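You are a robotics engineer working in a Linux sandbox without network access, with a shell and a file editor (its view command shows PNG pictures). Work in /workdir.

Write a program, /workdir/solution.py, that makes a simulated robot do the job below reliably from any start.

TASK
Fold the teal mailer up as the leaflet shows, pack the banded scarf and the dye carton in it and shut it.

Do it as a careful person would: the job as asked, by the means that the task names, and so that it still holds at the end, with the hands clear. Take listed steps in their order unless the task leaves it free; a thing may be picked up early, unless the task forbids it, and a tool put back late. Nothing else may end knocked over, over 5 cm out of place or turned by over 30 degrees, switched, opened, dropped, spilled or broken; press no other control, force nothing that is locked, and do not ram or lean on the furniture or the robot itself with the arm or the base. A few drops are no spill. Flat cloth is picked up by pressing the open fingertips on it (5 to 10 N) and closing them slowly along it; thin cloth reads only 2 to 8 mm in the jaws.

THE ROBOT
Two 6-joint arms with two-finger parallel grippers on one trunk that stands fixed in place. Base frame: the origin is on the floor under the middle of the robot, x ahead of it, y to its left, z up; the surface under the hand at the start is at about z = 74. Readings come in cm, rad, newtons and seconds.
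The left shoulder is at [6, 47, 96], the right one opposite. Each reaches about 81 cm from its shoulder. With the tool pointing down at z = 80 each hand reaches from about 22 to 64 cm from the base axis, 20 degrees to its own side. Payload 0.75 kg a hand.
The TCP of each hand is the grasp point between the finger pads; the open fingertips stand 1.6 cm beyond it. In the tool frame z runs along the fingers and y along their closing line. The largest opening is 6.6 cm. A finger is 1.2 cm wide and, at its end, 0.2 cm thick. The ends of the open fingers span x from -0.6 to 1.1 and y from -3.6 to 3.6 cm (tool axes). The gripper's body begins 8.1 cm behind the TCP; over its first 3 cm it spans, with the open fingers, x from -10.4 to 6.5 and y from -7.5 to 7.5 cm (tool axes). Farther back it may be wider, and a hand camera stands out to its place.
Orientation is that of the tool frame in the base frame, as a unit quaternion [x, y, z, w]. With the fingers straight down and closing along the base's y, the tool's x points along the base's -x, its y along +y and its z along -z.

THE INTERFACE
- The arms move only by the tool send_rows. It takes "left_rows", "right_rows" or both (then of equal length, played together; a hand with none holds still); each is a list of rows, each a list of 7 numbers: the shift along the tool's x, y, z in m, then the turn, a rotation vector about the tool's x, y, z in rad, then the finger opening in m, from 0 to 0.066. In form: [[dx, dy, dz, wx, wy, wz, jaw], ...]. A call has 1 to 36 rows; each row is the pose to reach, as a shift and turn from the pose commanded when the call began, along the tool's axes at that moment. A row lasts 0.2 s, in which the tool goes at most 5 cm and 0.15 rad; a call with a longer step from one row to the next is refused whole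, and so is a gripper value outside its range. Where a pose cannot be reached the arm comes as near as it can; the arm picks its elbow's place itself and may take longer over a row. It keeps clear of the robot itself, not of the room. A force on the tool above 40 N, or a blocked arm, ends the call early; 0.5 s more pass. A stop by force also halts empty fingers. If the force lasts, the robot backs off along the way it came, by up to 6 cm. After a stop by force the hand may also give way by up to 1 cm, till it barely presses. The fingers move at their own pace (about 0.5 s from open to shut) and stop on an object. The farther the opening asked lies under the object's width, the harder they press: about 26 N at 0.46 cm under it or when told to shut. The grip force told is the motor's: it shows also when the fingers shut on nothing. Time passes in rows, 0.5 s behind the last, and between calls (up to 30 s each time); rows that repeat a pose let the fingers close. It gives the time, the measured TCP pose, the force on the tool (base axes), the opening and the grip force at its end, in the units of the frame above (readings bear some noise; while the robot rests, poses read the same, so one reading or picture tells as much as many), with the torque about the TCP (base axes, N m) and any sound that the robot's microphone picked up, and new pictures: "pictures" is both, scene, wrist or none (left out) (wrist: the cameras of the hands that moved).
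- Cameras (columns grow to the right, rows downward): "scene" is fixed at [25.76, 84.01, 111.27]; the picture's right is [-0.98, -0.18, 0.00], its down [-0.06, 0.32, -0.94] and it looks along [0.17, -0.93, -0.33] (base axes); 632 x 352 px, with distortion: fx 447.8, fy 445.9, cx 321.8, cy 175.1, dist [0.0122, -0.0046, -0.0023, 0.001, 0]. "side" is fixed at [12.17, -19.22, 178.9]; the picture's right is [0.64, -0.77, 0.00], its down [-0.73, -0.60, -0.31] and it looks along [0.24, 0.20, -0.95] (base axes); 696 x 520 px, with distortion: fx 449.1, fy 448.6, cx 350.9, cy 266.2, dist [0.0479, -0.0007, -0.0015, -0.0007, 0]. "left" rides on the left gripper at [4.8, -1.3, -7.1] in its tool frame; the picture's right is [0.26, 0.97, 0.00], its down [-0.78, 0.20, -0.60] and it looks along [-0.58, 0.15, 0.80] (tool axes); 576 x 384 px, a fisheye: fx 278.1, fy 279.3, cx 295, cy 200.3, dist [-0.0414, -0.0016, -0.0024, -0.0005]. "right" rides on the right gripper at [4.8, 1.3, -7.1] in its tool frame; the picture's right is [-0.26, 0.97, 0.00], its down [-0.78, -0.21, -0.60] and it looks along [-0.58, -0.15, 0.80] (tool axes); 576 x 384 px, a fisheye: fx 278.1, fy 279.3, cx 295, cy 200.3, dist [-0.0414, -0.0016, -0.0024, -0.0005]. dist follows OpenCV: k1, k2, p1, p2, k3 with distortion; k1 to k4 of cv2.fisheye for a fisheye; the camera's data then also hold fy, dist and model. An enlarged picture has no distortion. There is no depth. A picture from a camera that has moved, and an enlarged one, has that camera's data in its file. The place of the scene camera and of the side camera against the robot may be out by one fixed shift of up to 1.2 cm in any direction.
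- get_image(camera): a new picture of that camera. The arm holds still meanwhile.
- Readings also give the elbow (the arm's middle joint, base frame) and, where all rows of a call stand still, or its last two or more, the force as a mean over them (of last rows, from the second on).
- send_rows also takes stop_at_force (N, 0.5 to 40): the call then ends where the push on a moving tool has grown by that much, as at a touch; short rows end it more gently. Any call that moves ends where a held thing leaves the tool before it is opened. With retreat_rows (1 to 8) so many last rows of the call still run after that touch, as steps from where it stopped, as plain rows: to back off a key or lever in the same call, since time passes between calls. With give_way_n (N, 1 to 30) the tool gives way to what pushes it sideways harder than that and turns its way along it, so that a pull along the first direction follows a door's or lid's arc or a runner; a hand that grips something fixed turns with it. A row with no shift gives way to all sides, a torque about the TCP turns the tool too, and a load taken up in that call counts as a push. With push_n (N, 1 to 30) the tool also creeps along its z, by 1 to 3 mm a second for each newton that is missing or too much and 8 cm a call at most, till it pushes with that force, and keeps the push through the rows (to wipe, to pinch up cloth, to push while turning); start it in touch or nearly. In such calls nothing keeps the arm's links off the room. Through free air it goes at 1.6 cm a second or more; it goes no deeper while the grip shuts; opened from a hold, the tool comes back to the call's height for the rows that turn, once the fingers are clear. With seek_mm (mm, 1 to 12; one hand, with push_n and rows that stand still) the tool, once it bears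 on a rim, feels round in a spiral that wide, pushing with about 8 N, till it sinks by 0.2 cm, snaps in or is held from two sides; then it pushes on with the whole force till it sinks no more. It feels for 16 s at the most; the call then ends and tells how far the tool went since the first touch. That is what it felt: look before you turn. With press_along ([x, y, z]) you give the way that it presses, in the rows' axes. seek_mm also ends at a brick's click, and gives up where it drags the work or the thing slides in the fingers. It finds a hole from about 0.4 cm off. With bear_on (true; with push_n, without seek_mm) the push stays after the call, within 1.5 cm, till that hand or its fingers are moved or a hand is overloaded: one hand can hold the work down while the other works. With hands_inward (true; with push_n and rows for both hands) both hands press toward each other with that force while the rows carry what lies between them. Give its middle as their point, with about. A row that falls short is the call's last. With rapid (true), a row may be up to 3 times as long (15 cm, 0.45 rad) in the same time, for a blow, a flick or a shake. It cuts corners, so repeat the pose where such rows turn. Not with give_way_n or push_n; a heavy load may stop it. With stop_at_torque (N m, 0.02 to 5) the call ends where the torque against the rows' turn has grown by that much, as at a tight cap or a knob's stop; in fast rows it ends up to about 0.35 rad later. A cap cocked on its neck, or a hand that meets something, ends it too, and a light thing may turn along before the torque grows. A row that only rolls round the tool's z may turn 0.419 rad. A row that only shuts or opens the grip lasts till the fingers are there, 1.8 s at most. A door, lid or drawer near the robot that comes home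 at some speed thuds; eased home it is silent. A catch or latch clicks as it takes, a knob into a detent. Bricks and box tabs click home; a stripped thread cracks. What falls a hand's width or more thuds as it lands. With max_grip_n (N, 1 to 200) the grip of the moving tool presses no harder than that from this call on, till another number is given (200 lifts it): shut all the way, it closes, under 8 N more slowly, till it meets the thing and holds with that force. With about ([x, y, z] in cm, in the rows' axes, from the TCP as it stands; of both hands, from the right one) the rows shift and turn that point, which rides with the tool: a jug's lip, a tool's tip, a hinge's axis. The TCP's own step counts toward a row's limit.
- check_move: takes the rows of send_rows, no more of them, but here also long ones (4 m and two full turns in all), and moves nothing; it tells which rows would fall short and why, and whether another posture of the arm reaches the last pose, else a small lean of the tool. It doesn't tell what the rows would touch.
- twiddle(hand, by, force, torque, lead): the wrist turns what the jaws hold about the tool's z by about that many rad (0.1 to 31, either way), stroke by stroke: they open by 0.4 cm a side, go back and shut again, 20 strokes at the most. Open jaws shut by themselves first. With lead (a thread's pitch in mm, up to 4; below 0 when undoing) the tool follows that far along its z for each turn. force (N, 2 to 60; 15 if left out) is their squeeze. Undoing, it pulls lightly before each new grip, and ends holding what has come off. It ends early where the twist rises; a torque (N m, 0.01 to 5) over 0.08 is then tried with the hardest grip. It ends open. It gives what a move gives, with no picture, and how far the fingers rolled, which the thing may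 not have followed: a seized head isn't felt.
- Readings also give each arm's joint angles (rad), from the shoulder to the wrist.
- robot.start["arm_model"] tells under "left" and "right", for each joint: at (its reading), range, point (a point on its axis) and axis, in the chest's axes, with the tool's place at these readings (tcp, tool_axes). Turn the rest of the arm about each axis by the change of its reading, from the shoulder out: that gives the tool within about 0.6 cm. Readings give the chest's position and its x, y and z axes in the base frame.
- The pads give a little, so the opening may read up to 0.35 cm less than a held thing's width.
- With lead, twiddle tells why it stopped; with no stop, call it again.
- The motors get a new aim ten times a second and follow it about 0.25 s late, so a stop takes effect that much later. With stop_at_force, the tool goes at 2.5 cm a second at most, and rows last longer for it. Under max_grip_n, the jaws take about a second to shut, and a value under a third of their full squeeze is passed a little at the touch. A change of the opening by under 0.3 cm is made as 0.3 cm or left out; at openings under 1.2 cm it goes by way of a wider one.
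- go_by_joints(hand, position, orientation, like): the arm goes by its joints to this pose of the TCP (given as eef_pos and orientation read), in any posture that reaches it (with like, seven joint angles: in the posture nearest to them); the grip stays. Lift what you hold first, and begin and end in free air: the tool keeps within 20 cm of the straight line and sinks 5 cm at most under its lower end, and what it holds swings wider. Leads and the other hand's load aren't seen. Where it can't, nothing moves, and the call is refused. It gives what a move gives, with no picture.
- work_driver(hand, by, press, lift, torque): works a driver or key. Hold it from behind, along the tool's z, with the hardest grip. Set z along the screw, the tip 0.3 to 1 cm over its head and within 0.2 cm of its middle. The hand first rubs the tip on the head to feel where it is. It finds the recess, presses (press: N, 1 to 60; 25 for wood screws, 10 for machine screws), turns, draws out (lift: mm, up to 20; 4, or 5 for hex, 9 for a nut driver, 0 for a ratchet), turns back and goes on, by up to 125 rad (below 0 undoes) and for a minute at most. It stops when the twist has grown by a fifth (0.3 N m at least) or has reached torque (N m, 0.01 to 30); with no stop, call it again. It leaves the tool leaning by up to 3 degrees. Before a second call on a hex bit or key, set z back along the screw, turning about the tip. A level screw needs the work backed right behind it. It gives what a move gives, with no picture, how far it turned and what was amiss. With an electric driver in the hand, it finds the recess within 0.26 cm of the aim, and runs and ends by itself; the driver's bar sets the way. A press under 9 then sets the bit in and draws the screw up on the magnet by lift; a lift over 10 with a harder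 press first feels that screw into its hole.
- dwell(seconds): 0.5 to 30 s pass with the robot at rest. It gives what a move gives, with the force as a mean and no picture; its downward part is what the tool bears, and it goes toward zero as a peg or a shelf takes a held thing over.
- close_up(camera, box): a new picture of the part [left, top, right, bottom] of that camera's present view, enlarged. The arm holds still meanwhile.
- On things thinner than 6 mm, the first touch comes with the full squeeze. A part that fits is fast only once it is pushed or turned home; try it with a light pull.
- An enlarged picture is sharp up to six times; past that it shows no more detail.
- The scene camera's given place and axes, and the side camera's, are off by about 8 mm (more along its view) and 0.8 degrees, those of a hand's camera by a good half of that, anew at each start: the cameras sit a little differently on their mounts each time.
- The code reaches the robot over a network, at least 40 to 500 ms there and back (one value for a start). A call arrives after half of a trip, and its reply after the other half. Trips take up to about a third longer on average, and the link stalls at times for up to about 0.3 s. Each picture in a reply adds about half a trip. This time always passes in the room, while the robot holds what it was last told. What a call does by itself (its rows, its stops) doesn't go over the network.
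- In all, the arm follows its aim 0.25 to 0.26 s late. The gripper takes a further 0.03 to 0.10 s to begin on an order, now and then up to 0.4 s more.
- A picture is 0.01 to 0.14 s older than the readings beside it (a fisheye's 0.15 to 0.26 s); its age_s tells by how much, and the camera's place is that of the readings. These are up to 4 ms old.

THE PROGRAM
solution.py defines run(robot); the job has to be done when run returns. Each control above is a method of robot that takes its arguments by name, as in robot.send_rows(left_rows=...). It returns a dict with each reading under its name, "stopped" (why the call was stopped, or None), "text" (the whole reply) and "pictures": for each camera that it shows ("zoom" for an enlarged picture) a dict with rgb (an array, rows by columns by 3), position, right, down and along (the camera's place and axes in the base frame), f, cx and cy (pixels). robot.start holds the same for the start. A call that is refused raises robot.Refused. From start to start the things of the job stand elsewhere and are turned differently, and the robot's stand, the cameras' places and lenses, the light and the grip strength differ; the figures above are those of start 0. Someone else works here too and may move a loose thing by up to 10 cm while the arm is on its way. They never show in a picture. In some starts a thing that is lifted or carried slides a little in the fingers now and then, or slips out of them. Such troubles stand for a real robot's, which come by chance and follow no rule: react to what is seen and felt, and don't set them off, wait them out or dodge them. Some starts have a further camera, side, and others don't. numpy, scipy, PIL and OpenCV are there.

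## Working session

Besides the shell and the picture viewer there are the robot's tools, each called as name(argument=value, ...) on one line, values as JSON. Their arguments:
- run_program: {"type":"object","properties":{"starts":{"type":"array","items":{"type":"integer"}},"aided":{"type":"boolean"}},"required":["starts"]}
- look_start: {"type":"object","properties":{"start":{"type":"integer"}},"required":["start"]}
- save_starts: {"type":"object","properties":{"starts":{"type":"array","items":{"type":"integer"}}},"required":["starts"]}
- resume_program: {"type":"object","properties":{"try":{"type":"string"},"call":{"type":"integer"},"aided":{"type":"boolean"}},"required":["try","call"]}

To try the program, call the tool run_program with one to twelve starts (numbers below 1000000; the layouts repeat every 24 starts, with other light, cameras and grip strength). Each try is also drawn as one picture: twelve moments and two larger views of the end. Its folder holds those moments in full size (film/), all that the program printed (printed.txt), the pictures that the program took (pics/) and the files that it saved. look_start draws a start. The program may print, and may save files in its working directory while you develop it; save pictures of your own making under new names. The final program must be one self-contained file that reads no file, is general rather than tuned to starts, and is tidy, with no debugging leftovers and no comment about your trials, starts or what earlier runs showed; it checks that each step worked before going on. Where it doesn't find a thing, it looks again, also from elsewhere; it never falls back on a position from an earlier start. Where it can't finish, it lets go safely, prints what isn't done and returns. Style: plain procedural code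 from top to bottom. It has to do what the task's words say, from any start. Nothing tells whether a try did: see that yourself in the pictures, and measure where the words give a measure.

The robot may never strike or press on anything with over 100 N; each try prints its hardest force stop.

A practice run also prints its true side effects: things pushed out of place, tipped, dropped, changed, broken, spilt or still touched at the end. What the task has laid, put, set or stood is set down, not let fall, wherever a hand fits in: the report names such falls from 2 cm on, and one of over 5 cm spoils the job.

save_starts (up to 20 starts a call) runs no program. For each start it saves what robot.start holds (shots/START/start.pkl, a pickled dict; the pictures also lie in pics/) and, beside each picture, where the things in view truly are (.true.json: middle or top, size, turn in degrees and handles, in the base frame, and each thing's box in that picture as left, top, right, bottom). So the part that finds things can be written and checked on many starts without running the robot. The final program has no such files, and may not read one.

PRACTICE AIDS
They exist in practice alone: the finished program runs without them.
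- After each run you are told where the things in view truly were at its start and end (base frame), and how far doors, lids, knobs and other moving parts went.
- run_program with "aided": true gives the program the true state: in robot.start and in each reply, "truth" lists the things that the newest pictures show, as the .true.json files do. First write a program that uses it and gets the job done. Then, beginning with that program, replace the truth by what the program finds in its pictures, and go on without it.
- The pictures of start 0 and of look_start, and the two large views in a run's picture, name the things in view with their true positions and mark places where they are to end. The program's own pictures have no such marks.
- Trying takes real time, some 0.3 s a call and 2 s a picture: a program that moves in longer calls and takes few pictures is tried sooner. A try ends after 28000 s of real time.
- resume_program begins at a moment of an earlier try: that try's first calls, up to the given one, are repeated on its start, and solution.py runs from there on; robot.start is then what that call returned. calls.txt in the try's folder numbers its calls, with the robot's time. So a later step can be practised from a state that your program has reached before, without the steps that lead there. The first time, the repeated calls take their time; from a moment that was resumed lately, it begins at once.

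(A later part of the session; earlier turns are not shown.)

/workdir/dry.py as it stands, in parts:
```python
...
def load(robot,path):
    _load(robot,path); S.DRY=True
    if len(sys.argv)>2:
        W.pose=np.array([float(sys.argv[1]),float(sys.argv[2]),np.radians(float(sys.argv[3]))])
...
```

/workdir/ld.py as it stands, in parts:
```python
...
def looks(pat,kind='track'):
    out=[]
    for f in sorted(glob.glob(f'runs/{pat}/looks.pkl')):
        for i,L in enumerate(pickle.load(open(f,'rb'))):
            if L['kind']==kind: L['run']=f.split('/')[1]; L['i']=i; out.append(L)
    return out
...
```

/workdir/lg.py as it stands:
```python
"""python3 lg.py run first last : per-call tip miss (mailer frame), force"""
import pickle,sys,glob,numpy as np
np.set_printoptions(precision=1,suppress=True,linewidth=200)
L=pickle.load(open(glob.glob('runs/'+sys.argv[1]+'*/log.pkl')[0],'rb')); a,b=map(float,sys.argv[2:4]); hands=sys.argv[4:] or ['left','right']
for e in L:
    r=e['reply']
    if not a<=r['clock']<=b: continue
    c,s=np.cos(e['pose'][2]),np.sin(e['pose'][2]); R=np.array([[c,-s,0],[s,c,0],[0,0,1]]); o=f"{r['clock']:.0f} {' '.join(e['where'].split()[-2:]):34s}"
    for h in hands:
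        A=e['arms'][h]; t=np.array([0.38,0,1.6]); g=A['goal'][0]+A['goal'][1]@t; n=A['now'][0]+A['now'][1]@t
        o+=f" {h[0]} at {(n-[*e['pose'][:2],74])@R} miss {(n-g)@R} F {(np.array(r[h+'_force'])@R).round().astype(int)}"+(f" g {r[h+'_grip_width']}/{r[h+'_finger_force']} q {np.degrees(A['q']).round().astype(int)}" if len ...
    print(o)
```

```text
truly, at the start (base frame, cm): teal mailer middle [34.5, 1.5, 74.1], turned -65.0 degrees; banded scarf middle [40.5, -34.2, 75.8], turned 97.0 degrees; teal mailer inside top [34.9, 1.6, 74.3], turned -65.0 degrees; dye carton middle [50.5, -33.7, 75.8], turned 88.0 degrees; goods board middle [45.5, -33.9, 74.4], turned 93.0 degrees; teal mailer front wall middle [26.6, -2.3, 74.1], turned to 0.0 degrees (shut 90.0, open 0.0); teal mailer left front ear middle [21.8, 8.2, 74.1], turned to -0.0 degrees (shut 90.0, open 0.0); teal mailer left outer wall middle [29.2, 12.8, 74.1], turned to -0.0 degrees (shut 90.0, open 0.0); teal mailer left wall top middle [27.7, 15.9, 74.1], turned to 0.0 degrees (shut 90.0, open 0.0); teal mailer back wall middle [42.5, 5.2, 74.1], turned to -0.0 degrees (shut 90.0, open 0.0); teal mailer left back ear middle [37.5, 15.5, 74.1], turned to 0.0 degrees (shut 90.0, open 0.0); teal mailer left inner wall middle [26.3, 19.0, 74.1], turned to 0.0 degrees (shut 90.0, open 0.0); teal mailer right front ear middle [31.6, -12.6, 74.1], turned to -0.0 degrees (shut 90.0, open 0.0); teal mailer right inner wall middle [42.8, -16.1, 74.1], turned to 0.0 degrees (shut 90.0, open 0.0); teal mailer right outer wall middle [39.8, -9.9, 74.1], turned to -0.0 degrees (shut 90.0, open 0.0); teal mailer right back ear middle [47.3, -5.3, 74.1], turned to 0.0 degrees (shut 90.0, open 0.0)
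truly, at the end (base frame, cm): teal mailer middle [36.1, 6.0, 74.1], turned -85.0 degrees; banded scarf middle [35.6, 5.8, 75.2], turned -85.0 degrees; dye carton middle [35.4, 5.3, 77.1], turned -85.0 degrees; teal mailer left wall top middle [35.3, 15.0, 80.4], turned to 93.8 degrees (shut 90.0, open 0.0); teal mailer right wall top middle [36.8, -3.0, 80.4], turned to 93.6 degrees (shut 90.0, open 0.0); teal mailer left outer wall middle [35.3, 15.3, 77.3], turned to 89.6 degrees (shut 90.0, open 0.0); teal mailer left lid wing middle [35.5, 14.2, 77.9], turned to 89.0 degrees (shut 90.0, open 0.0); teal mailer right outer wall middle [36.8, -3.3, 77.3], turned to 89.6 degrees (shut 90.0, open 0.0); teal mailer right lid wing middle [36.9, -2.1, 77.9], turned to 90.6 degrees (shut 90.0, open 0.0); teal mailer left inner wall middle [35.3, 14.6, 77.3], turned to 85.5 degrees (shut 90.0, open 0.0); teal mailer left front ear middle [32.1, 14.7, 77.2], turned to 89.5 degrees (shut 90.0, open 0.0); teal mailer right inner wall middle [36.8, -2.6, 77.3], turned to 85.8 degrees (shut 90.0, open 0.0); teal mailer right front ear middle [33.7, -3.2, 77.2], turned to 90.0 degrees (shut 90.0, open 0.0); teal mailer left back ear middle [38.4, 15.2, 77.1], turned to 89.5 degrees (shut 90.0, open 0.0); teal mailer right back ear middle [39.9, -2.7, 77.1], turned to 90.0 degrees (shut 90.0, open 0.0); teal mailer lid middle [36.1, 6.0, 80.2], turned to 91.5 degrees (shut 90.0, open 0.0)
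truly, parts that move: teal mailer front wall turns from 90 (shut) to 0 (open) degrees: 0 at the start, 0 to 146.1 on the way, 89.4 at the end; teal mailer left front ear turns from 90 (shut) to 0 (open) degrees: -0 at the start, -22.5 to 166.2 on the way, 89.5 at the end; teal mailer left outer wall turns from 90 (shut) to 0 (open) degrees: -0 at the start, -0.2 to 90.9 on the way, 89.6 at the end; teal mailer left wall top turns from 90 (shut) to 0 (open) degrees: 0 at the start, -0.8 to 99.1 on the way, 93.8 at the end; teal mailer back wall turns from 90 (shut) to 0 (open) degrees: -0 at the start, -0 to 99.6 on the way, 90.9 at the end; teal mailer left back ear turns from 90 (shut) to 0 (open) degrees: 0 at the start, -47.6 to 168.1 on the way, 89.5 at the end; teal mailer left inner wall turns from 90 (shut) to 0 (open) degrees: 0 at the start, 0 to 109.4 on the way, 85.5 at the end; teal mailer right front ear turns from 90 (shut) to 0 (open) degrees: -0 at the start, -22.2 to 167 on the way, 90 at the end
The mailer is folded, packed and shut.
clock 1570.4

start 69: the program ran to its end; ended at 1346 s after 478 calls; force stops 0; side effects: none; picture: runs/082_start69/film.png
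truly, at the start (base frame, cm): teal mailer middle [29.4, 6.1, 74.1], turned -63.0 degrees; banded scarf middle [40.9, -29.1, 75.8], turned 39.0 degrees; teal mailer inside top [29.7, 6.3, 74.3], turned -63.0 degrees; dye carton middle [46.6, -37.3, 75.8], turned 30.0 degrees; goods board middle [43.8, -33.2, 74.4], turned 35.0 degrees; teal mailer right inner wall middle [38.1, -11.2, 74.1], turned to 0.0 degrees (shut 90.0, open 0.0); teal mailer right wall top middle [36.5, -8.1, 74.1], turned to 0.0 degrees (shut 90.0, open 0.0); teal mailer front wall middle [21.5, 2.2, 74.1], turned to 0.0 degrees (shut 90.0, open 0.0); teal mailer right outer wall middle [35.0, -5.0, 74.1], turned to -0.0 degrees (shut 90.0, open 0.0); teal mailer right front ear middle [26.8, -8.0, 74.1], turned to -0.0 degrees (shut 90.0, open 0.0); teal mailer back wall middle [37.2, 10.1, 74.1], turned to -0.0 degrees (shut 90.0, open 0.0); teal mailer right back ear middle [42.3, -0.2, 74.1], turned to 0.0 degrees (shut 90.0, open 0.0); teal mailer left outer wall middle [23.7, 17.3, 74.1], turned to -0.0 degrees (shut 90.0, open 0.0); teal mailer left front ear middle [16.4, 12.5, 74.1], turned to -0.0 degrees (shut 90.0, open 0.0); teal mailer left back ear middle [31.9, 20.3, 74.1], turned to 0.0 degrees (shut 90.0, open 0.0); teal mailer left wall top middle [22.2, 20.4, 74.1], turned to 0.0 degrees (shut 90.0, open 0.0)
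truly, at the end (base frame, cm): teal mailer middle [35.9, 5.8, 74.1], turned -88.0 degrees; teal mailer inside top [36.3, 5.8, 74.3], turned -88.0 degrees; dye carton middle [35.3, 5.6, 77.1], turned -88.0 degrees; teal mailer left wall top middle [35.6, 14.9, 80.4], turned to 93.4 degrees (shut 90.0, open 0.0); teal mailer right wall top middle [36.1, -3.2, 80.4], turned to 93.5 degrees (shut 90.0, open 0.0); teal mailer left outer wall middle [35.5, 15.2, 77.3], turned to 89.6 degrees (shut 90.0, open 0.0); teal mailer right outer wall middle [36.2, -3.5, 77.3], turned to 89.6 degrees (shut 90.0, open 0.0); teal mailer left lid wing middle [35.7, 14.1, 77.9], turned to 89.0 degrees (shut 90.0, open 0.0); teal mailer right lid wing middle [36.2, -2.3, 77.9], turned to 90.8 degrees (shut 90.0, open 0.0); teal mailer left front ear middle [32.4, 14.7, 77.2], turned to 89.5 degrees (shut 90.0, open 0.0); teal mailer left inner wall middle [35.6, 14.5, 77.3], turned to 85.9 degrees (shut 90.0, open 0.0); teal mailer right inner wall middle [36.1, -2.8, 77.3], turned to 85.8 degrees (shut 90.0, open 0.0); teal mailer right front ear middle [33.0, -3.3, 77.2], turned to 90.0 degrees (shut 90.0, open 0.0); teal mailer left back ear middle [38.6, 14.9, 77.1], turned to 89.5 degrees (shut 90.0, open 0.0); teal mailer right back ear middle [39.2, -3.0, 77.1], turned to 90.0 degrees (shut 90.0, open 0.0); teal mailer lid middle [35.9, 5.8, 80.2], turned to 91.4 degrees (shut 90.0, open 0.0)
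truly, parts that move: teal mailer right inner wall turns from 90 (shut) to 0 (open) degrees: 0 at the start, 0 to 104.4 on the way, 85.8 at the end; teal mailer right wall top turns from 90 (shut) to 0 (open) degrees: 0 at the start, -0.6 to 97.8 on the way, 93.5 at the end; teal mailer front wall turns from 90 (shut) to 0 (open) degrees: 0 at the start, 0 to 141.2 on the way, 89.3 at the end; teal mailer right outer wall turns from 90 (shut) to 0 (open) degrees: -0 at the start, -0.1 to 90.6 on the way, 89.6 at the end; teal mailer right front ear turns from 90 (shut) to 0 (open) degrees: -0 at the start, -9.8 to 162 on the way, 90 at the end; teal mailer back wall turns from 90 (shut) to 0 (open) degrees: -0 at the start, -0.1 to 97.4 on the way, 91 at the end; teal mailer right back ear turns from 90 (shut) to 0 (open) degrees: 0 at the start, -31.8 to 169 on the way, 90 at the end; teal mailer left outer wall turns from 90 (shut) to 0 (open) degrees: -0 at the start, -0.3 to 90.5 on the way, 89.6 at the end
The mailer is folded, packed and shut.
clock 1346.2

start 70: the program ran to its end; ended at 1539 s after 572 calls; force stops 2, the hardest at 40 N; side effects: none; picture: runs/082_start70/film.png
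truly, at the start (base frame, cm): teal mailer middle [37.0, 20.3, 74.1], turned -53.0 degrees; banded scarf middle [45.4, -20.6, 75.8], turned -4.0 degrees; teal mailer inside top [37.3, 20.5, 74.3], turned -53.0 degrees; dye carton middle [43.9, -30.5, 75.8], turned -13.0 degrees; teal mailer front wall middle [30.0, 14.9, 74.1], turned to 0.0 degrees (shut 90.0, open 0.0); teal mailer right front ear middle [37.1, 5.9, 74.1], turned to -0.0 degrees (shut 90.0, open 0.0); teal mailer right outer wall middle [44.6, 10.3, 74.1], turned to -0.0 degrees (shut 90.0, open 0.0); teal mailer left front ear middle [23.1, 24.1, 74.1], turned to -0.0 degrees (shut 90.0, open 0.0); teal mailer right wall top middle [46.7, 7.6, 74.1], turned to 0.0 degrees (shut 90.0, open 0.0); teal mailer back wall middle [44.0, 25.6, 74.1], turned to -0.0 degrees (shut 90.0, open 0.0); teal mailer left outer wall middle [29.4, 30.2, 74.1], turned to -0.0 degrees (shut 90.0, open 0.0); goods board middle [44.6, -25.6, 74.4], turned -8.0 degrees; teal mailer right back ear middle [50.8, 16.4, 74.1], turned to 0.0 degrees (shut 90.0, open 0.0); teal mailer right inner wall middle [48.8, 4.8, 74.1], turned to 0.0 degrees (shut 90.0, open 0.0); teal mailer left wall top middle [27.3, 33.0, 74.1], turned to 0.0 degrees (shut 90.0, open 0.0); teal mailer left back ear middle [36.9, 34.7, 74.1], turned to 0.0 degrees (shut 90.0, open 0.0)
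truly, at the end (base frame, cm): teal mailer middle [35.4, 6.7, 74.1], turned -86.0 degrees; banded scarf middle [35.1, 6.5, 75.2], turned -87.0 degrees; teal mailer inside top [35.8, 6.7, 74.3], turned -86.0 degrees; dye carton middle [34.8, 6.3, 77.1], turned -85.0 degrees; teal mailer left wall top middle [34.8, 15.7, 80.4], turned to 93.7 degrees (shut 90.0, open 0.0); teal mailer right wall top middle [36.0, -2.3, 80.4], turned to 93.5 degrees (shut 90.0, open 0.0); teal mailer left outer wall middle [34.8, 16.0, 77.3], turned to 89.6 degrees (shut 90.0, open 0.0); teal mailer left lid wing middle [35.0, 14.9, 77.9], turned to 89.0 degrees (shut 90.0, open 0.0); teal mailer left front ear middle [31.6, 15.5, 77.2], turned to 89.7 degrees (shut 90.0, open 0.0); teal mailer left inner wall middle [34.8, 15.3, 77.3], turned to 85.7 degrees (shut 90.0, open 0.0); teal mailer right outer wall middle [36.0, -2.6, 77.3], turned to 89.6 degrees (shut 90.0, open 0.0); teal mailer right lid wing middle [36.1, -1.5, 77.9], turned to 89.6 degrees (shut 90.0, open 0.0); teal mailer left back ear middle [37.9, 15.9, 77.1], turned to 89.8 degrees (shut 90.0, open 0.0); teal mailer right inner wall middle [36.0, -1.9, 77.3], turned to 85.8 degrees (shut 90.0, open 0.0); teal mailer right front ear middle [32.8, -2.5, 77.2], turned to 89.9 degrees (shut 90.0, open 0.0); teal mailer right back ear middle [39.1, -2.1, 77.1], turned to 90.0 degrees (shut 90.0, open 0.0)
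truly, parts that move: teal mailer front wall turns from 90 (shut) to 0 (open) degrees: 0 at the start, 0 to 144.2 on the way, 89.3 at the end; teal mailer right front ear turns from 90 (shut) to 0 (open) degrees: -0 at the start, -17 to 164.6 on the way, 89.9 at the end; teal mailer right outer wall turns from 90 (shut) to 0 (open) degrees: -0 at the start, -0.1 to 90.5 on the way, 89.6 at the end; teal mailer left front ear turns from 90 (shut) to 0 (open) degrees: -0 at the start, -17.7 to 165.7 on the way, 89.7 at the end; teal mailer right wall top turns from 90 (shut) to 0 (open) degrees: 0 at the start, -0.9 to 98.6 on the way, 93.5 at the end; teal mailer back wall turns from 90 (shut) to 0 (open) degrees: -0 at the start, -0 to 95.2 on the way, 91.1 at the end; teal mailer left outer wall turns from 90 (shut) to 0 (open) degrees: -0 at the start, -0.1 to 90.7 on the way, 89.6 at the end; teal mailer right back ear turns from 90 (shut) to 0 (open) degrees: 0 at the start, -58.9 to 172 on the way, 90 at the end
The mailer is folded, packed and shut.
clock 1538.7

start 71: the program ran to its end; ended at 1310 s after 486 calls; force stops 0; side effects: none; picture: runs/082_start71/film.png
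truly, at the start (base frame, cm): teal mailer middle [37.4, 9.9, 74.1], turned -23.0 degrees; banded scarf middle [33.1, -24.2, 75.8], turned 83.0 degrees; teal mailer inside top [37.5, 10.2, 74.3], turned -23.0 degrees; dye carton middle [42.9, -26.2, 75.8], turned 74.0 degrees; teal mailer front wall middle [34.0, 1.8, 74.1], turned to 0.0 degrees (shut 90.0, open 0.0); goods board middle [38.0, -25.2, 74.4], turned 79.0 degrees; teal mailer left front ear middle [23.5, 6.3, 74.1], turned to -0.0 degrees (shut 90.0, open 0.0); teal mailer left outer wall middle [25.9, 14.7, 74.1], turned to -0.0 degrees (shut 90.0, open 0.0); teal mailer back wall middle [40.8, 18.0, 74.1], turned to -0.0 degrees (shut 90.0, open 0.0); teal mailer right front ear middle [44.7, -2.5, 74.1], turned to -0.0 degrees (shut 90.0, open 0.0); teal mailer right outer wall middle [48.9, 5.1, 74.1], turned to -0.0 degrees (shut 90.0, open 0.0); teal mailer left wall top middle [22.6, 16.0, 74.1], turned to -0.0 degrees (shut 90.0, open 0.0); teal mailer left back ear middle [30.1, 22.3, 74.1], turned to 0.0 degrees (shut 90.0, open 0.0); teal mailer right back ear middle [51.3, 13.5, 74.1], turned to 0.0 degrees (shut 90.0, open 0.0); teal mailer right wall top middle [52.2, 3.7, 74.1], turned to 0.0 degrees (shut 90.0, open 0.0); teal mailer left inner wall middle [19.5, 17.3, 74.1], turned to -0.0 degrees (shut 90.0, open 0.0)
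truly, at the end (base frame, cm): teal mailer middle [36.3, 5.9, 74.1], turned -88.0 degrees; banded scarf middle [35.9, 6.0, 75.2], turned 92.0 degrees; teal mailer inside top [36.7, 6.0, 74.3], turned -88.0 degrees; dye carton middle [35.6, 5.7, 77.1], turned 92.0 degrees; teal mailer left wall top middle [35.9, 14.9, 80.4], turned to 93.5 degrees (shut 90.0, open 0.0); teal mailer right wall top middle [36.6, -3.1, 80.4], turned to 93.2 degrees (shut 90.0, open 0.0); teal mailer right outer wall middle [36.6, -3.4, 77.3], turned to 89.6 degrees (shut 90.0, open 0.0); teal mailer left outer wall middle [35.9, 15.3, 77.3], turned to 89.6 degrees (shut 90.0, open 0.0); teal mailer right lid wing middle [36.7, -2.3, 77.9], turned to 89.3 degrees (shut 90.0, open 0.0); teal mailer left lid wing middle [36.1, 14.2, 77.9], turned to 89.3 degrees (shut 90.0, open 0.0); teal mailer right inner wall middle [36.6, -2.7, 77.3], turned to 86.2 degrees (shut 90.0, open 0.0); teal mailer left inner wall middle [35.9, 14.6, 77.3], turned to 85.9 degrees (shut 90.0, open 0.0); teal mailer left front ear middle [32.7, 14.8, 77.2], turned to 89.5 degrees (shut 90.0, open 0.0); teal mailer right front ear middle [33.4, -3.2, 77.2], turned to 90.0 degrees (shut 90.0, open 0.0); teal mailer left back ear middle [39.0, 15.1, 77.1], turned to 89.5 degrees (shut 90.0, open 0.0); teal mailer lid middle [36.3, 5.9, 80.2], turned to 91.5 degrees (shut 90.0, open 0.0)
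truly, parts that move: teal mailer front wall turns from 90 (shut) to 0 (open) degrees: 0 at the start, 0 to 145 on the way, 89.3 at the end; teal mailer left front ear turns from 90 (shut) to 0 (open) degrees: -0 at the start, -19.6 to 162.9 on the way, 89.5 at the end; teal mailer left outer wall turns from 90 (shut) to 0 (open) degrees: -0 at the start, -0 to 90.5 on the way, 89.6 at the end; teal mailer back wall turns from 90 (shut) to 0 (open) degrees: -0 at the start, -0.1 to 99.4 on the way, 90.9 at the end; teal mailer right front ear turns from 90 (shut) to 0 (open) degrees: -0 at the start, -19.2 to 165.8 on the way, 90 at the end; teal mailer right outer wall turns from 90 (shut) to 0 (open) degrees: -0 at the start, -0.1 to 91.1 on the way, 89.6 at the end; teal mailer left wall top turns from 90 (shut) to 0 (open) degrees: -0 at the start, -0.6 to 99.2 on the way, 93.5 at the end; teal mailer left back ear turns from 90 (shut) to 0 (open) degrees: 0 at the start, -39.7 to 168.1 on the way, 89.5 at the end
The mailer is folded, packed and shut.
clock 1310.2
```

```bash
cd /workdir; cp -r src src_v8; cut -c1-220 runs/082_start64/log.txt; for s in 62 70; do echo == $s; grep -A4 -B3 BLOCKED runs/082_start$s/log.txt | cut -c1-250; done
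```

```text
[22] cal 8 0.04 (36.4,18.9,-80) err  [-1.3 -0.1 -0.   3.6 -0.7 -4.7] [-0.5  0.3 -0.5  0.2  0.9 -0.8]
[31] slide (36.4,18.9,-80) > (36.5,21.0,-90) goal (36.5,21.0,-90)
[50] step/get_ready/stage (37.0,20.7,-87) 
[84] cal 14 0.067 (37.0,20.6,-87) err  [-1.2 -0.  -0.1  3.7 -0.6 -4.6] [-0.4  0.1 -0.1 -0.2  0.8 -0.5]
[84] STATE get_ready real 171
[98] step/raise_walls/lift_wall/loosen_ear/look_while_held (37.2,20.6,-87) 
[132] step/raise_walls/lift_wall/raise_wall/look_while_held (37.2,20.7,-88) lbe=10
[159] step/raise_walls (37.4,20.5,-89) back=48 lbe=11
[171] step/raise_walls/lift_wall/loosen_ear/look_while_held (37.4,20.7,-89) 
[202] step/raise_walls/lift_wall/raise_wall/look_while_held (37.6,20.8,-89) lfe=14
[227] step/raise_walls (37.5,20.5,-87) front=52 lfe=16
[242] step/raise_walls/crease_front_wall/look_while_held (37.5,20.6,-87) 
[271] step/raise_walls (38.1,20.5,-88) front=87 lfe=-4 rfe=-9
[285] step/raise_walls/crease_back_wall/look_while_held (38.2,20.7,-88) 
[338] step/raise_walls (37.4,20.7,-86) back=83 tuck=0 lbe=-19 rbe=-17
[352] step/raise_walls/crease_back_wall/look_while_held (37.3,20.8,-86) 
[404] step/raise_walls (36.8,20.8,-84) back=89 lw=1 rbe=-21
[404] STATE raise_walls real 662
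[418] step/fold_ears/fold_ear/look_while_held (36.8,21.0,-84) 
[452] step/fold_ears (36.9,20.8,-84) back=81 lbe=-22 lw=-2
[466] step/fold_ears/fold_ear/look_while_held (36.9,20.9,-84) 
[500] step/fold_ears (37.0,20.7,-85) lbe=-21
[515] step/fold_ears/fold_ear/look_while_held (36.9,20.8,-85) 
[549] step/fold_ears (36.9,20.7,-85) lbe=-23
[563] step/fold_ears/fold_ear/look_while_held (36.8,20.7,-85) 
[597] step/fold_ears (37.0,20.8,-85) lbe=-21
[597] BLOCKED the left back ear panel does not stay folded ['step:1738', 'fold_ears:1608', 'fold:1571']
== 62
[756] step/fold_sides/latch_side/look_while_held (37.1,7.4,-85) 
[774]   TEXT step/fold_sides/latch_side/roll_side stopped in row 9 (right hand): the held thing left the tool; the commanded pose is now the measured one
[788]   TEXT step/fold_sides/latch_side/squeeze_side heard: click, click / stopped in row 9 (right hand): the force on the tool passed its limit at 40 N (the readings are from after the stop); the commanded pose is now the measured one
[788] BLOCKED stopped in row 9 (right hand): the force on the tool passed its limit at 40 N (the readings are from after the ['latch_side:1140', 'squeeze_side:1107', 'go:822', 'play:237']
[806] step/fold_sides (37.2,7.3,-85) ro=90 rt=90 ri=90 rfe=90 rbe=90
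[822] step/fold_sides/lift_side/look_while_held (37.2,7.4,-85) 
[872] step/fold_sides (37.3,7.5,-85) lo=34 lt=4 li=21
[888] step/fold_sides/latch_side/look_while_held (37.4,7.5,-86) 
[917]   TEXT step/fold_sides/latch_side/squeeze_side heard: click, click / stopped in row 8 (left hand): the force on the tool passed its limit at 40 N (the readings are from after the stop); the commanded pose is now the measured one
[917] BLOCKED stopped in row 8 (left hand): the force on the tool passed its limit at 40 N (the readings are from after the  ['latch_side:1140', 'squeeze_side:1107', 'go:822', 'play:237']
[935] step/fold_sides (37.6,7.6,-85) lo=90 lt=90 li=90 lfe=90 lbe=90
[935] STATE fold_sides real 1421
[945] step/pack_goods/pack/seek_thing/find_thing banded scarf in mailer [43.02 -3.99  2.54] moved [-0.14 -0.14  0.04] ERR  grip 6.47
[961] step/pack_goods/pack/look_while_held (37.7,7.7,-86) 
== 70
[22] cal 8 0.056 (37.1,20.3,-53) err  [ 1.5  0.4 -0.5 -3.5 -0.4 -2.6] [ 0.   0.1 -0.3  0.3 -0.4 -2. ]
[30] slide (37.1,20.3,-53) > (36.8,15.7,-71) goal (36.5,11.0,-90)
[39]   TEXT step/get_ready/stage/drag_blank stopped in row 10 (left hand): the force on the tool passed its limit at 40 N (the readings are from after the stop); the commanded pose is now the measured one
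[39] BLOCKED stopped in row 10 (left hand): the force on the tool passed its limit at 40 N (the readings are from after the ['drag_blank:1330', 'play:237']
[53] step/get_ready/stage (37.0,19.1,-56) 
[53] slide (37.0,19.1,-56) > (36.5,11.0,-90) goal (36.5,11.0,-90)
[63]   TEXT step/get_ready/stage/drag_blank stopped in row 11 (left hand): the force on the tool passed its limit at 40 N (the readings are from after the stop); the commanded pose is now the measured one
[63] BLOCKED stopped in row 11 (left hand): the force on the tool passed its limit at 40 N (the readings are from after the ['drag_blank:1330', 'play:237']
[78] step/get_ready/stage (36.9,18.0,-57) 
[78] slide (36.9,18.0,-57) > (36.5,11.0,-90) goal (36.5,11.0,-90)
[104] step/get_ready/stage (42.8,12.1,-68) 
[104] slide (42.8,12.1,-68) > (36.5,11.0,-90) goal (36.5,11.0,-90)
--
[1199] step/pack_goods/pack/look_while_held (36.4,6.2,-88) 
[1204] step/pack_goods/pack/take_thing/find_thing dye carton in mailer [37.03  6.82  2.61] moved [ 0.01 -0.14  0.11] ERR  grip 6.57
[1216]   TEXT step/pack_goods/pack/put_thing stopped in row 9 (right hand): the held thing left the tool; the commanded pose is now the measured one
[1216] BLOCKED stopped in row 9 (right hand): the held thing left the tool; the commanded pose is now the measured one ['put_thing:1489', 'play:237']
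[1233] step/pack_goods/pack (35.9,6.3,-87) 
[1233] step/pack_goods/pack/find_thing dye carton in mailer [25.53 -1.82  4.57] moved [0.06 3.71 2.07] ERR  grip 6.6
[1244] step/pack_goods/pack/seek_thing/find_thing dye carton in mailer [29.81 -1.99  2.45] moved [ 0.13 -0.07 -0.05] ERR  grip 6.6
[1260] step/pack_goods/pack/look_while_held (36.0,6.8,-87) 
```

View /workdir/runs/082_start64/film.png

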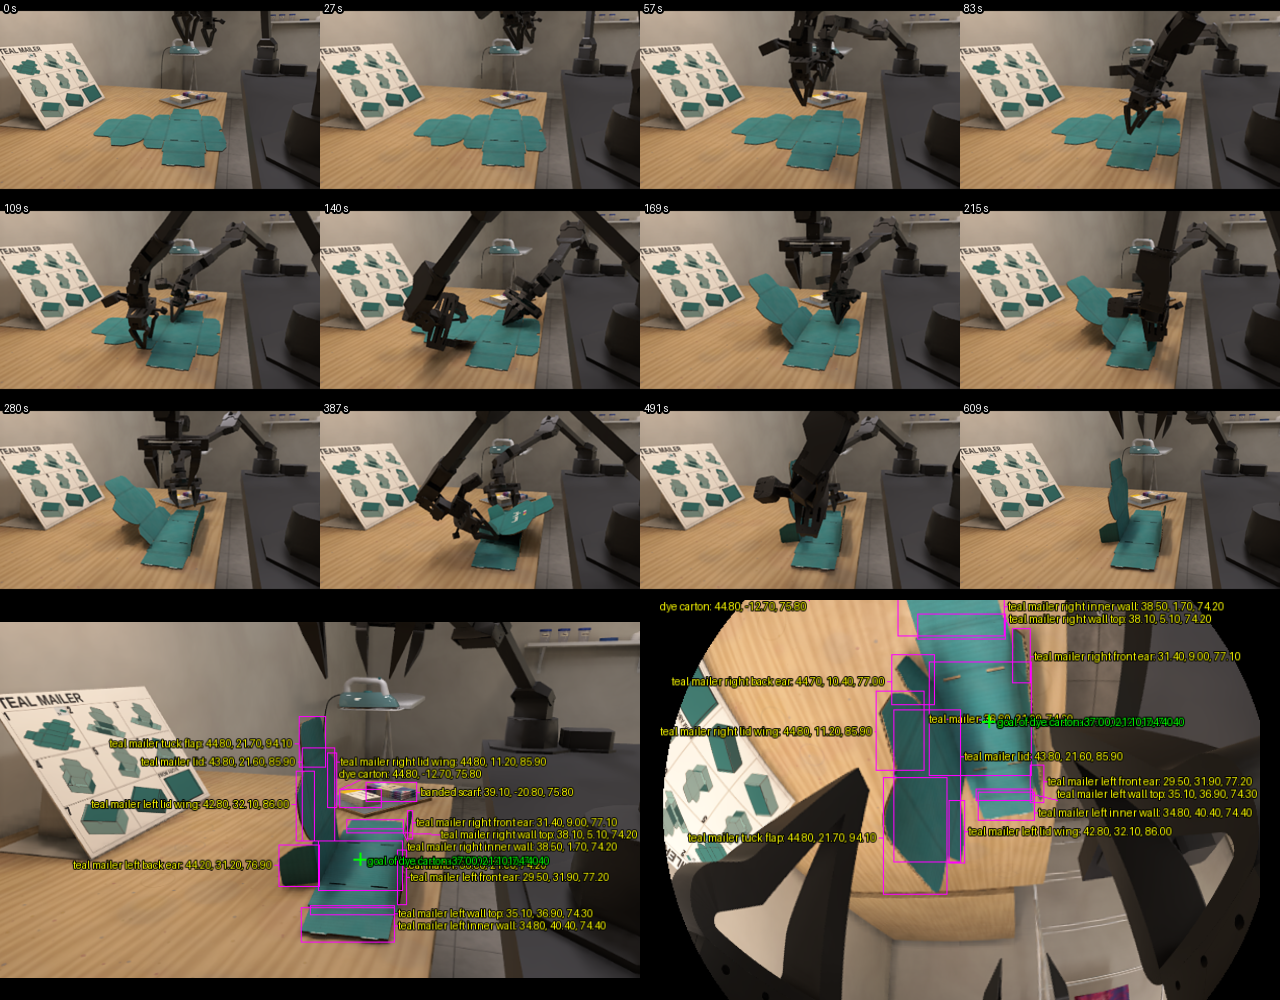

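```bash
cd /workdir; python3 lg.py 082_start64 350 400 left; python3 lg.py 082_start70 30 125 | grep -E "drag_blank|stage"; for d in runs/082_* runs/079_*; do echo $d $(grep -A1 "crease_back_wall/look" $d/log.txt | grep -v crease_back | grep -o "back=.*" | sed 's/$/ |/'); done; grep -c slide runs/082_*/log.txt
```

```text
350 hold_side_flap:845 hold:841        l at [-18.    0.5  18.1] miss [ 0.  -0.1  0.1] F [ 2  5 -2] g 6.6/0.1 q [ 12  -4 120   5  63 -77]
351 look:807 fly:297                   l at [-18.   -0.8  18. ] miss [-0.   0.2  0. ] F [ 2 10  2] g 6.6/0.0 q [ 12  -6 122   5  63 -74]
352 look:808 pictures:517              l at [-18.   -0.9  18. ] miss [-0.   0.1 -0. ] F [3 9 1] g 6.6/0.1 q [ 12  -7 123   5  63 -74]
356 crease_back_wall:965 fly:297       l at [-19.6   5.2   6.9] miss [ 0.1 -0.1 -0.2] F [ 2 -9  4] g 6.6/0.0 q [ -16   49   95   48   98 -113]
358 raise_walls:1602 crease_back_wall:966 l at [-8.   6.3  7.9] miss [-0.   1.   0.9] F [ 0 10  3] g 6.6/0.0 q [  -1   47   97   61   90 -111]
362 raise_walls:1602 crease_back_wall:967 l at [-10.6   0.6   3.8] miss [-0.3  1.5  1. ] F [-5 26 24] g 6.57/0.0 q [  10   49   87   27   95 -148]
387 crease_back_wall:969 wait:826      l at [-10.6   0.4   3.7] miss [-0.3  1.3  0.9] F [-7 14 24] g 6.57/0.1 q [  10   48   88   27   94 -148]
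393 raise_walls:1602 crease_back_wall:970 l at [-19.8   4.8   6.8] miss [ 0.1 -0.1 -0.2] F [  3 -11   6] g 6.6/0.0 q [ -16   50   94   47  100 -118]
395 crease_back_wall:972 fly:297       l at [-20.    3.   12.9] miss [-0.   0.  -0.1] F [-3 10 -4] g 6.6/0.1 q [ -14   13  123   45   67 -117]
396 crease_back_wall:973 let_go:853    l at [-20.    3.   12.9] miss [-0.  -0.  -0.1] F [-3 10 -5] g 6.6/0.1 q [ -14   12  123   45   67 -117]
397 crease_back_wall:973 let_go:854    l at [-20.1   2.9  12.9] miss [-0.1 -0.1 -0.1] F [-1  9 -4] g 6.6/0.1 q [ -14   12  123   45   67 -117]
34 drag_blank:1327 fly:297            l at [-19.3   4.2   2.4] miss [-0.2  0.3 -0. ] F [2 0 5] r at [12.4 -8.5  2.4] miss [ 0.2 -0.  -0. ] F [-1  4  3]
35 stage:1358 drag_blank:1328         l at [-19.4   4.1   0.9] miss [-0.3  0.2 -0. ] F [-2 -1  5] r at [12.4 -8.6  0.6] miss [ 0.2 -0.1 -0.3] F [ 4 -8  4]
37 stage:1358 drag_blank:1329         l at [-19.4   4.1   0.3] miss [-0.3  0.2 -0.1] F [ 0  5 13] r at [12.3 -8.2  0.7] miss [0.1 0.2 0.3] F [  7 -15  18]
39 stage:1358 drag_blank:1330         l at [-17.7   5.    0.3] miss [-4.4 -1.7 -0.1] F [5 2 2] r at [ 12.5 -10.    0.6] miss [0.1 4.9 0.2] F [ 3 -8  1]
57 drag_blank:1327 fly:297            l at [-18.9   4.    2.5] miss [0.2 0.1 0.1] F [2 1 5] r at [19.7 -4.   2.8] miss [0.2 0.1 0.4] F [-2  4  4]
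59 stage:1358 drag_blank:1328         l at [-19.    3.9   0.9] miss [ 0.1  0.  -0. ] F [3 2 6] r at [19.7 -4.4  0.6] miss [ 0.2 -0.3 -0.3] F [  4 -15   4]
60 stage:1358 drag_blank:1329         l at [-19.2   3.8   0.3] miss [-0.1 -0.1 -0.1] F [ 0  1 12] r at [19.7 -4.   0.6] miss [0.2 0.1 0.2] F [  3 -10  15]
63 stage:1358 drag_blank:1330         l at [-17.4   4.9   0.3] miss [-10.3  -4.   -0.1] F [6 4 5] r at [20.  -5.6  0.6] miss [-0.3 12.6  0.2] F [ 3 -7  4]
83 drag_blank:1327 fly:297            l at [-19.1   3.8   2.5] miss [-0.  -0.1  0.1] F [1 1 4] r at [19.6 -3.9  2.2] miss [ 0.1  0.2 -0.2] F [-1  3  4]
84 stage:1358 drag_blank:1328         l at [-19.1   3.8   0.9] miss [-0.  -0.1 -0. ] F [2 2 6] r at [19.5 -4.   0.8] miss [-0.   0.1 -0.1] F [-2  3  4]
86 stage:1358 drag_blank:1329         l at [-19.1   3.8   0.3] miss [-0.  -0.  -0.1] F [ 1  2 13] r at [19.5 -3.9  0.6] miss [0.  0.2 0.2] F [ 2 -8 15]
94 stage:1358 drag_blank:1330         l at [-8.6  9.4  0.3] miss [-0.2 -0.  -0.1] F [-12  -6  15] r at [ 20.1 -15.6   0.3] miss [ 0.2  2.1 -0.1] F [-1 23 11]
95 stage:1358 drag_blank:1330         l at [-8.4  9.5  0.4] miss [-0.1  0.1 -0. ] F [-11  -6  13] r at [ 20.  -16.1   0.2] miss [ 0.2  2.  -0.2] F [ 0 22 10]
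96 stage:1358 drag_blank:1334         l at [-8.4  9.4  3.3] miss [-0.1 -0.  -0.1] F [ 0  0 -8] r at [ 19.7 -17.8   1.1] miss [-0.2  0.3 -2.3] F [ 1  0 -7]
98 stage:1358 drag_blank:1335         l at [-8.3  9.5 12.4] miss [0. 0. 0.] F [ 0  1 -7] r at [ 19.7 -17.9  10.4] miss [-0.1  0.2 -2. ] F [ 0 -1 -7]
109 drag_blank:1327 fly:297            l at [-21.3   1.9   2.4] miss [-0.2  0.  -0. ] F [3 1 4] r at [17.4 -4.   2.4] miss [-0.1  0.1 -0. ] F [-2  1  3]
110 stage:1358 drag_blank:1328         l at [-21.4   1.8   0.7] miss [-0.3 -0.1 -0.2] F [-2 -3  4] r at [17.5 -4.2  0.9] miss [ 0. -0. -0.] F [ 1 -2  4]
112 stage:1358 drag_blank:1329         l at [-21.4   1.9   0.3] miss [-0.3  0.  -0.1] F [ 0  1 19] r at [17.6 -4.   0.5] miss [0.1 0.1 0.1] F [ 0 -3 14]
120 stage:1358 drag_blank:1330         l at [-20.3   3.8   0.3] miss [-0.1  0.2 -0.1] F [-5 -4 13] r at [ 13.4 -15.5   0.4] miss [0.2 1.3 0. ] F [ 1 14 12]
121 stage:1358 drag_blank:1330         l at [-20.3   3.8   0.3] miss [-0.1  0.2 -0.1] F [-5 -4 14] r at [ 13.4 -15.4   0.5] miss [0.2 1.3 0.1] F [ 3 11 12]
122 stage:1358 drag_blank:1334         l at [-20.2   3.7   3.3] miss [-0.   0.1 -0.1] F [ 2  2 -8] r at [ 13.1 -16.6   1.8] miss [-0.1  0.1 -1.6] F [ 1  0 -7]
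123 stage:1358 drag_blank:1335         l at [-20.2   3.5  12.3] miss [ 0.  -0.  -0.1] F [ 1  1 -8] r at [ 12.9 -16.5  11. ] miss [-0.3  0.2 -1.4] F [ 1 -1 -7]
runs/082_start60 back=86 lbe=-9 rbe=-11 |
runs/082_start61 back=76 lbe=4 | back=87 lbe=-22 rbe=-22 |
runs/082_start62 back=84 lbe=-16 rbe=-15 | back=88 lbe=-19 rbe=-22 |
runs/082_start63 back=86 tuck=-1 lbe=-18 rbe=-16 |
runs/082_start64 back=83 tuck=0 lbe=-19 rbe=-17 | back=89 lw=1 rbe=-21 |
runs/082_start65 back=87 lbe=-16 rbe=-18 |
runs/082_start66 back=87 tuck=-1 lbe=-13 rbe=-13 |
runs/082_start67 back=79 tuck=0 lbe=-1 | back=89 lbe=-22 rbe=-22 |
runs/082_start68 back=85 tuck=-0 lbe=-9 rbe=-13 | back=87 lbe=-19 rbe=-22 |
runs/082_start69 back=87 tuck=-0 lbe=-16 rbe=-15 |
runs/082_start70 back=85 lbe=-17 rbe=-16 | back=88 lbe=-22 rbe=-24 |
runs/082_start71 back=85 tuck=-0 lbe=-17 rbe=-18 |
runs/079_start48 back=86 tuck=-1 lbe=-10 rbe=-12 |
runs/079_start49 back=76 lbe=0 | back=85 lbe=-23 rbe=-23 |
runs/079_start50 back=84 lbe=-1 rbe=-7 | back=89 lbe=-20 rbe=-23 |
runs/079_start51 back=82 tuck=-0 lbe=-1 | back=87 lbe=-10 rbe=-14 |
runs/079_start52 back=80 lbe=-8 rbe=-12 | back=87 lbe=-20 |
runs/079_start53 back=85 lbe=-11 rbe=-14 | back=87 lid=3 lbe=-17 lw=0 rbe=-26 |
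runs/079_start54 back=78 tuck=-0 lbe=-1 rbe=-8 | back=87 lbe=-21 rbe=-25 |
runs/079_start55 back=76 lbe=1 rbe=-4 | back=88 lbe=-18 rbe=-22 |
runs/079_start56 back=86 tuck=-1 lbe=-15 rbe=-14 |
runs/079_start57 back=83 tuck=-1 lbe=-19 rbe=-16 | back=88 lbe=-20 |
runs/079_start58 back=79 tuck=-1 lo=1 lbe=2 rbe=-7 | back=87 lbe=-19 lw=0 rbe=-23 |
runs/079_start59 back=83 lbe=-18 rbe=-17 | back=87 lbe=-24 |
runs/082_start60/log.txt:4
runs/082_start61/log.txt:4
runs/082_start62/log.txt:2
runs/082_start63/log.txt:3
runs/082_start64/log.txt:1
runs/082_start65/log.txt:7
runs/082_start66/log.txt:4
runs/082_start67/log.txt:6
runs/082_start68/log.txt:4
runs/082_start69/log.txt:5
runs/082_start70/log.txt:9
runs/082_start71/log.txt:6
```

```bash
cd /workdir; cat ld.py; python3 - <<'EOF'
import pickle,cv2,numpy as np
K=pickle.load(open('runs/082_start64/looks.pkl','rb'))
t=[]
for k in K:
    if 330<k['clock']<460 and k['kind']=='track':
        im=cv2.imdecode(k['cams'][0]['rgb'],1)[...,::-1].copy(); cv2.putText(im,f"{k['clock']:.0f}",(5,25),0,0.9,(0,0,255),2); t.append(im[0:330,100:500])
cv2.imwrite('pics/t.png',np.hstack(t[:4]))
EOF
```

```text
import pickle,glob,cv2,numpy as np
def looks(pat,kind='track'):
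    out=[]
    for f in sorted(glob.glob(f'runs/{pat}/looks.pkl')):
        for i,L in enumerate(pickle.load(open(f,'rb'))):
            if L['kind']==kind: L['run']=f.split('/')[1]; L['i']=i; out.append(L)
    return out
def cams(L): return [dict(c,rgb=cv2.imdecode(c['rgb'],1)) for c in L['cams']]
```

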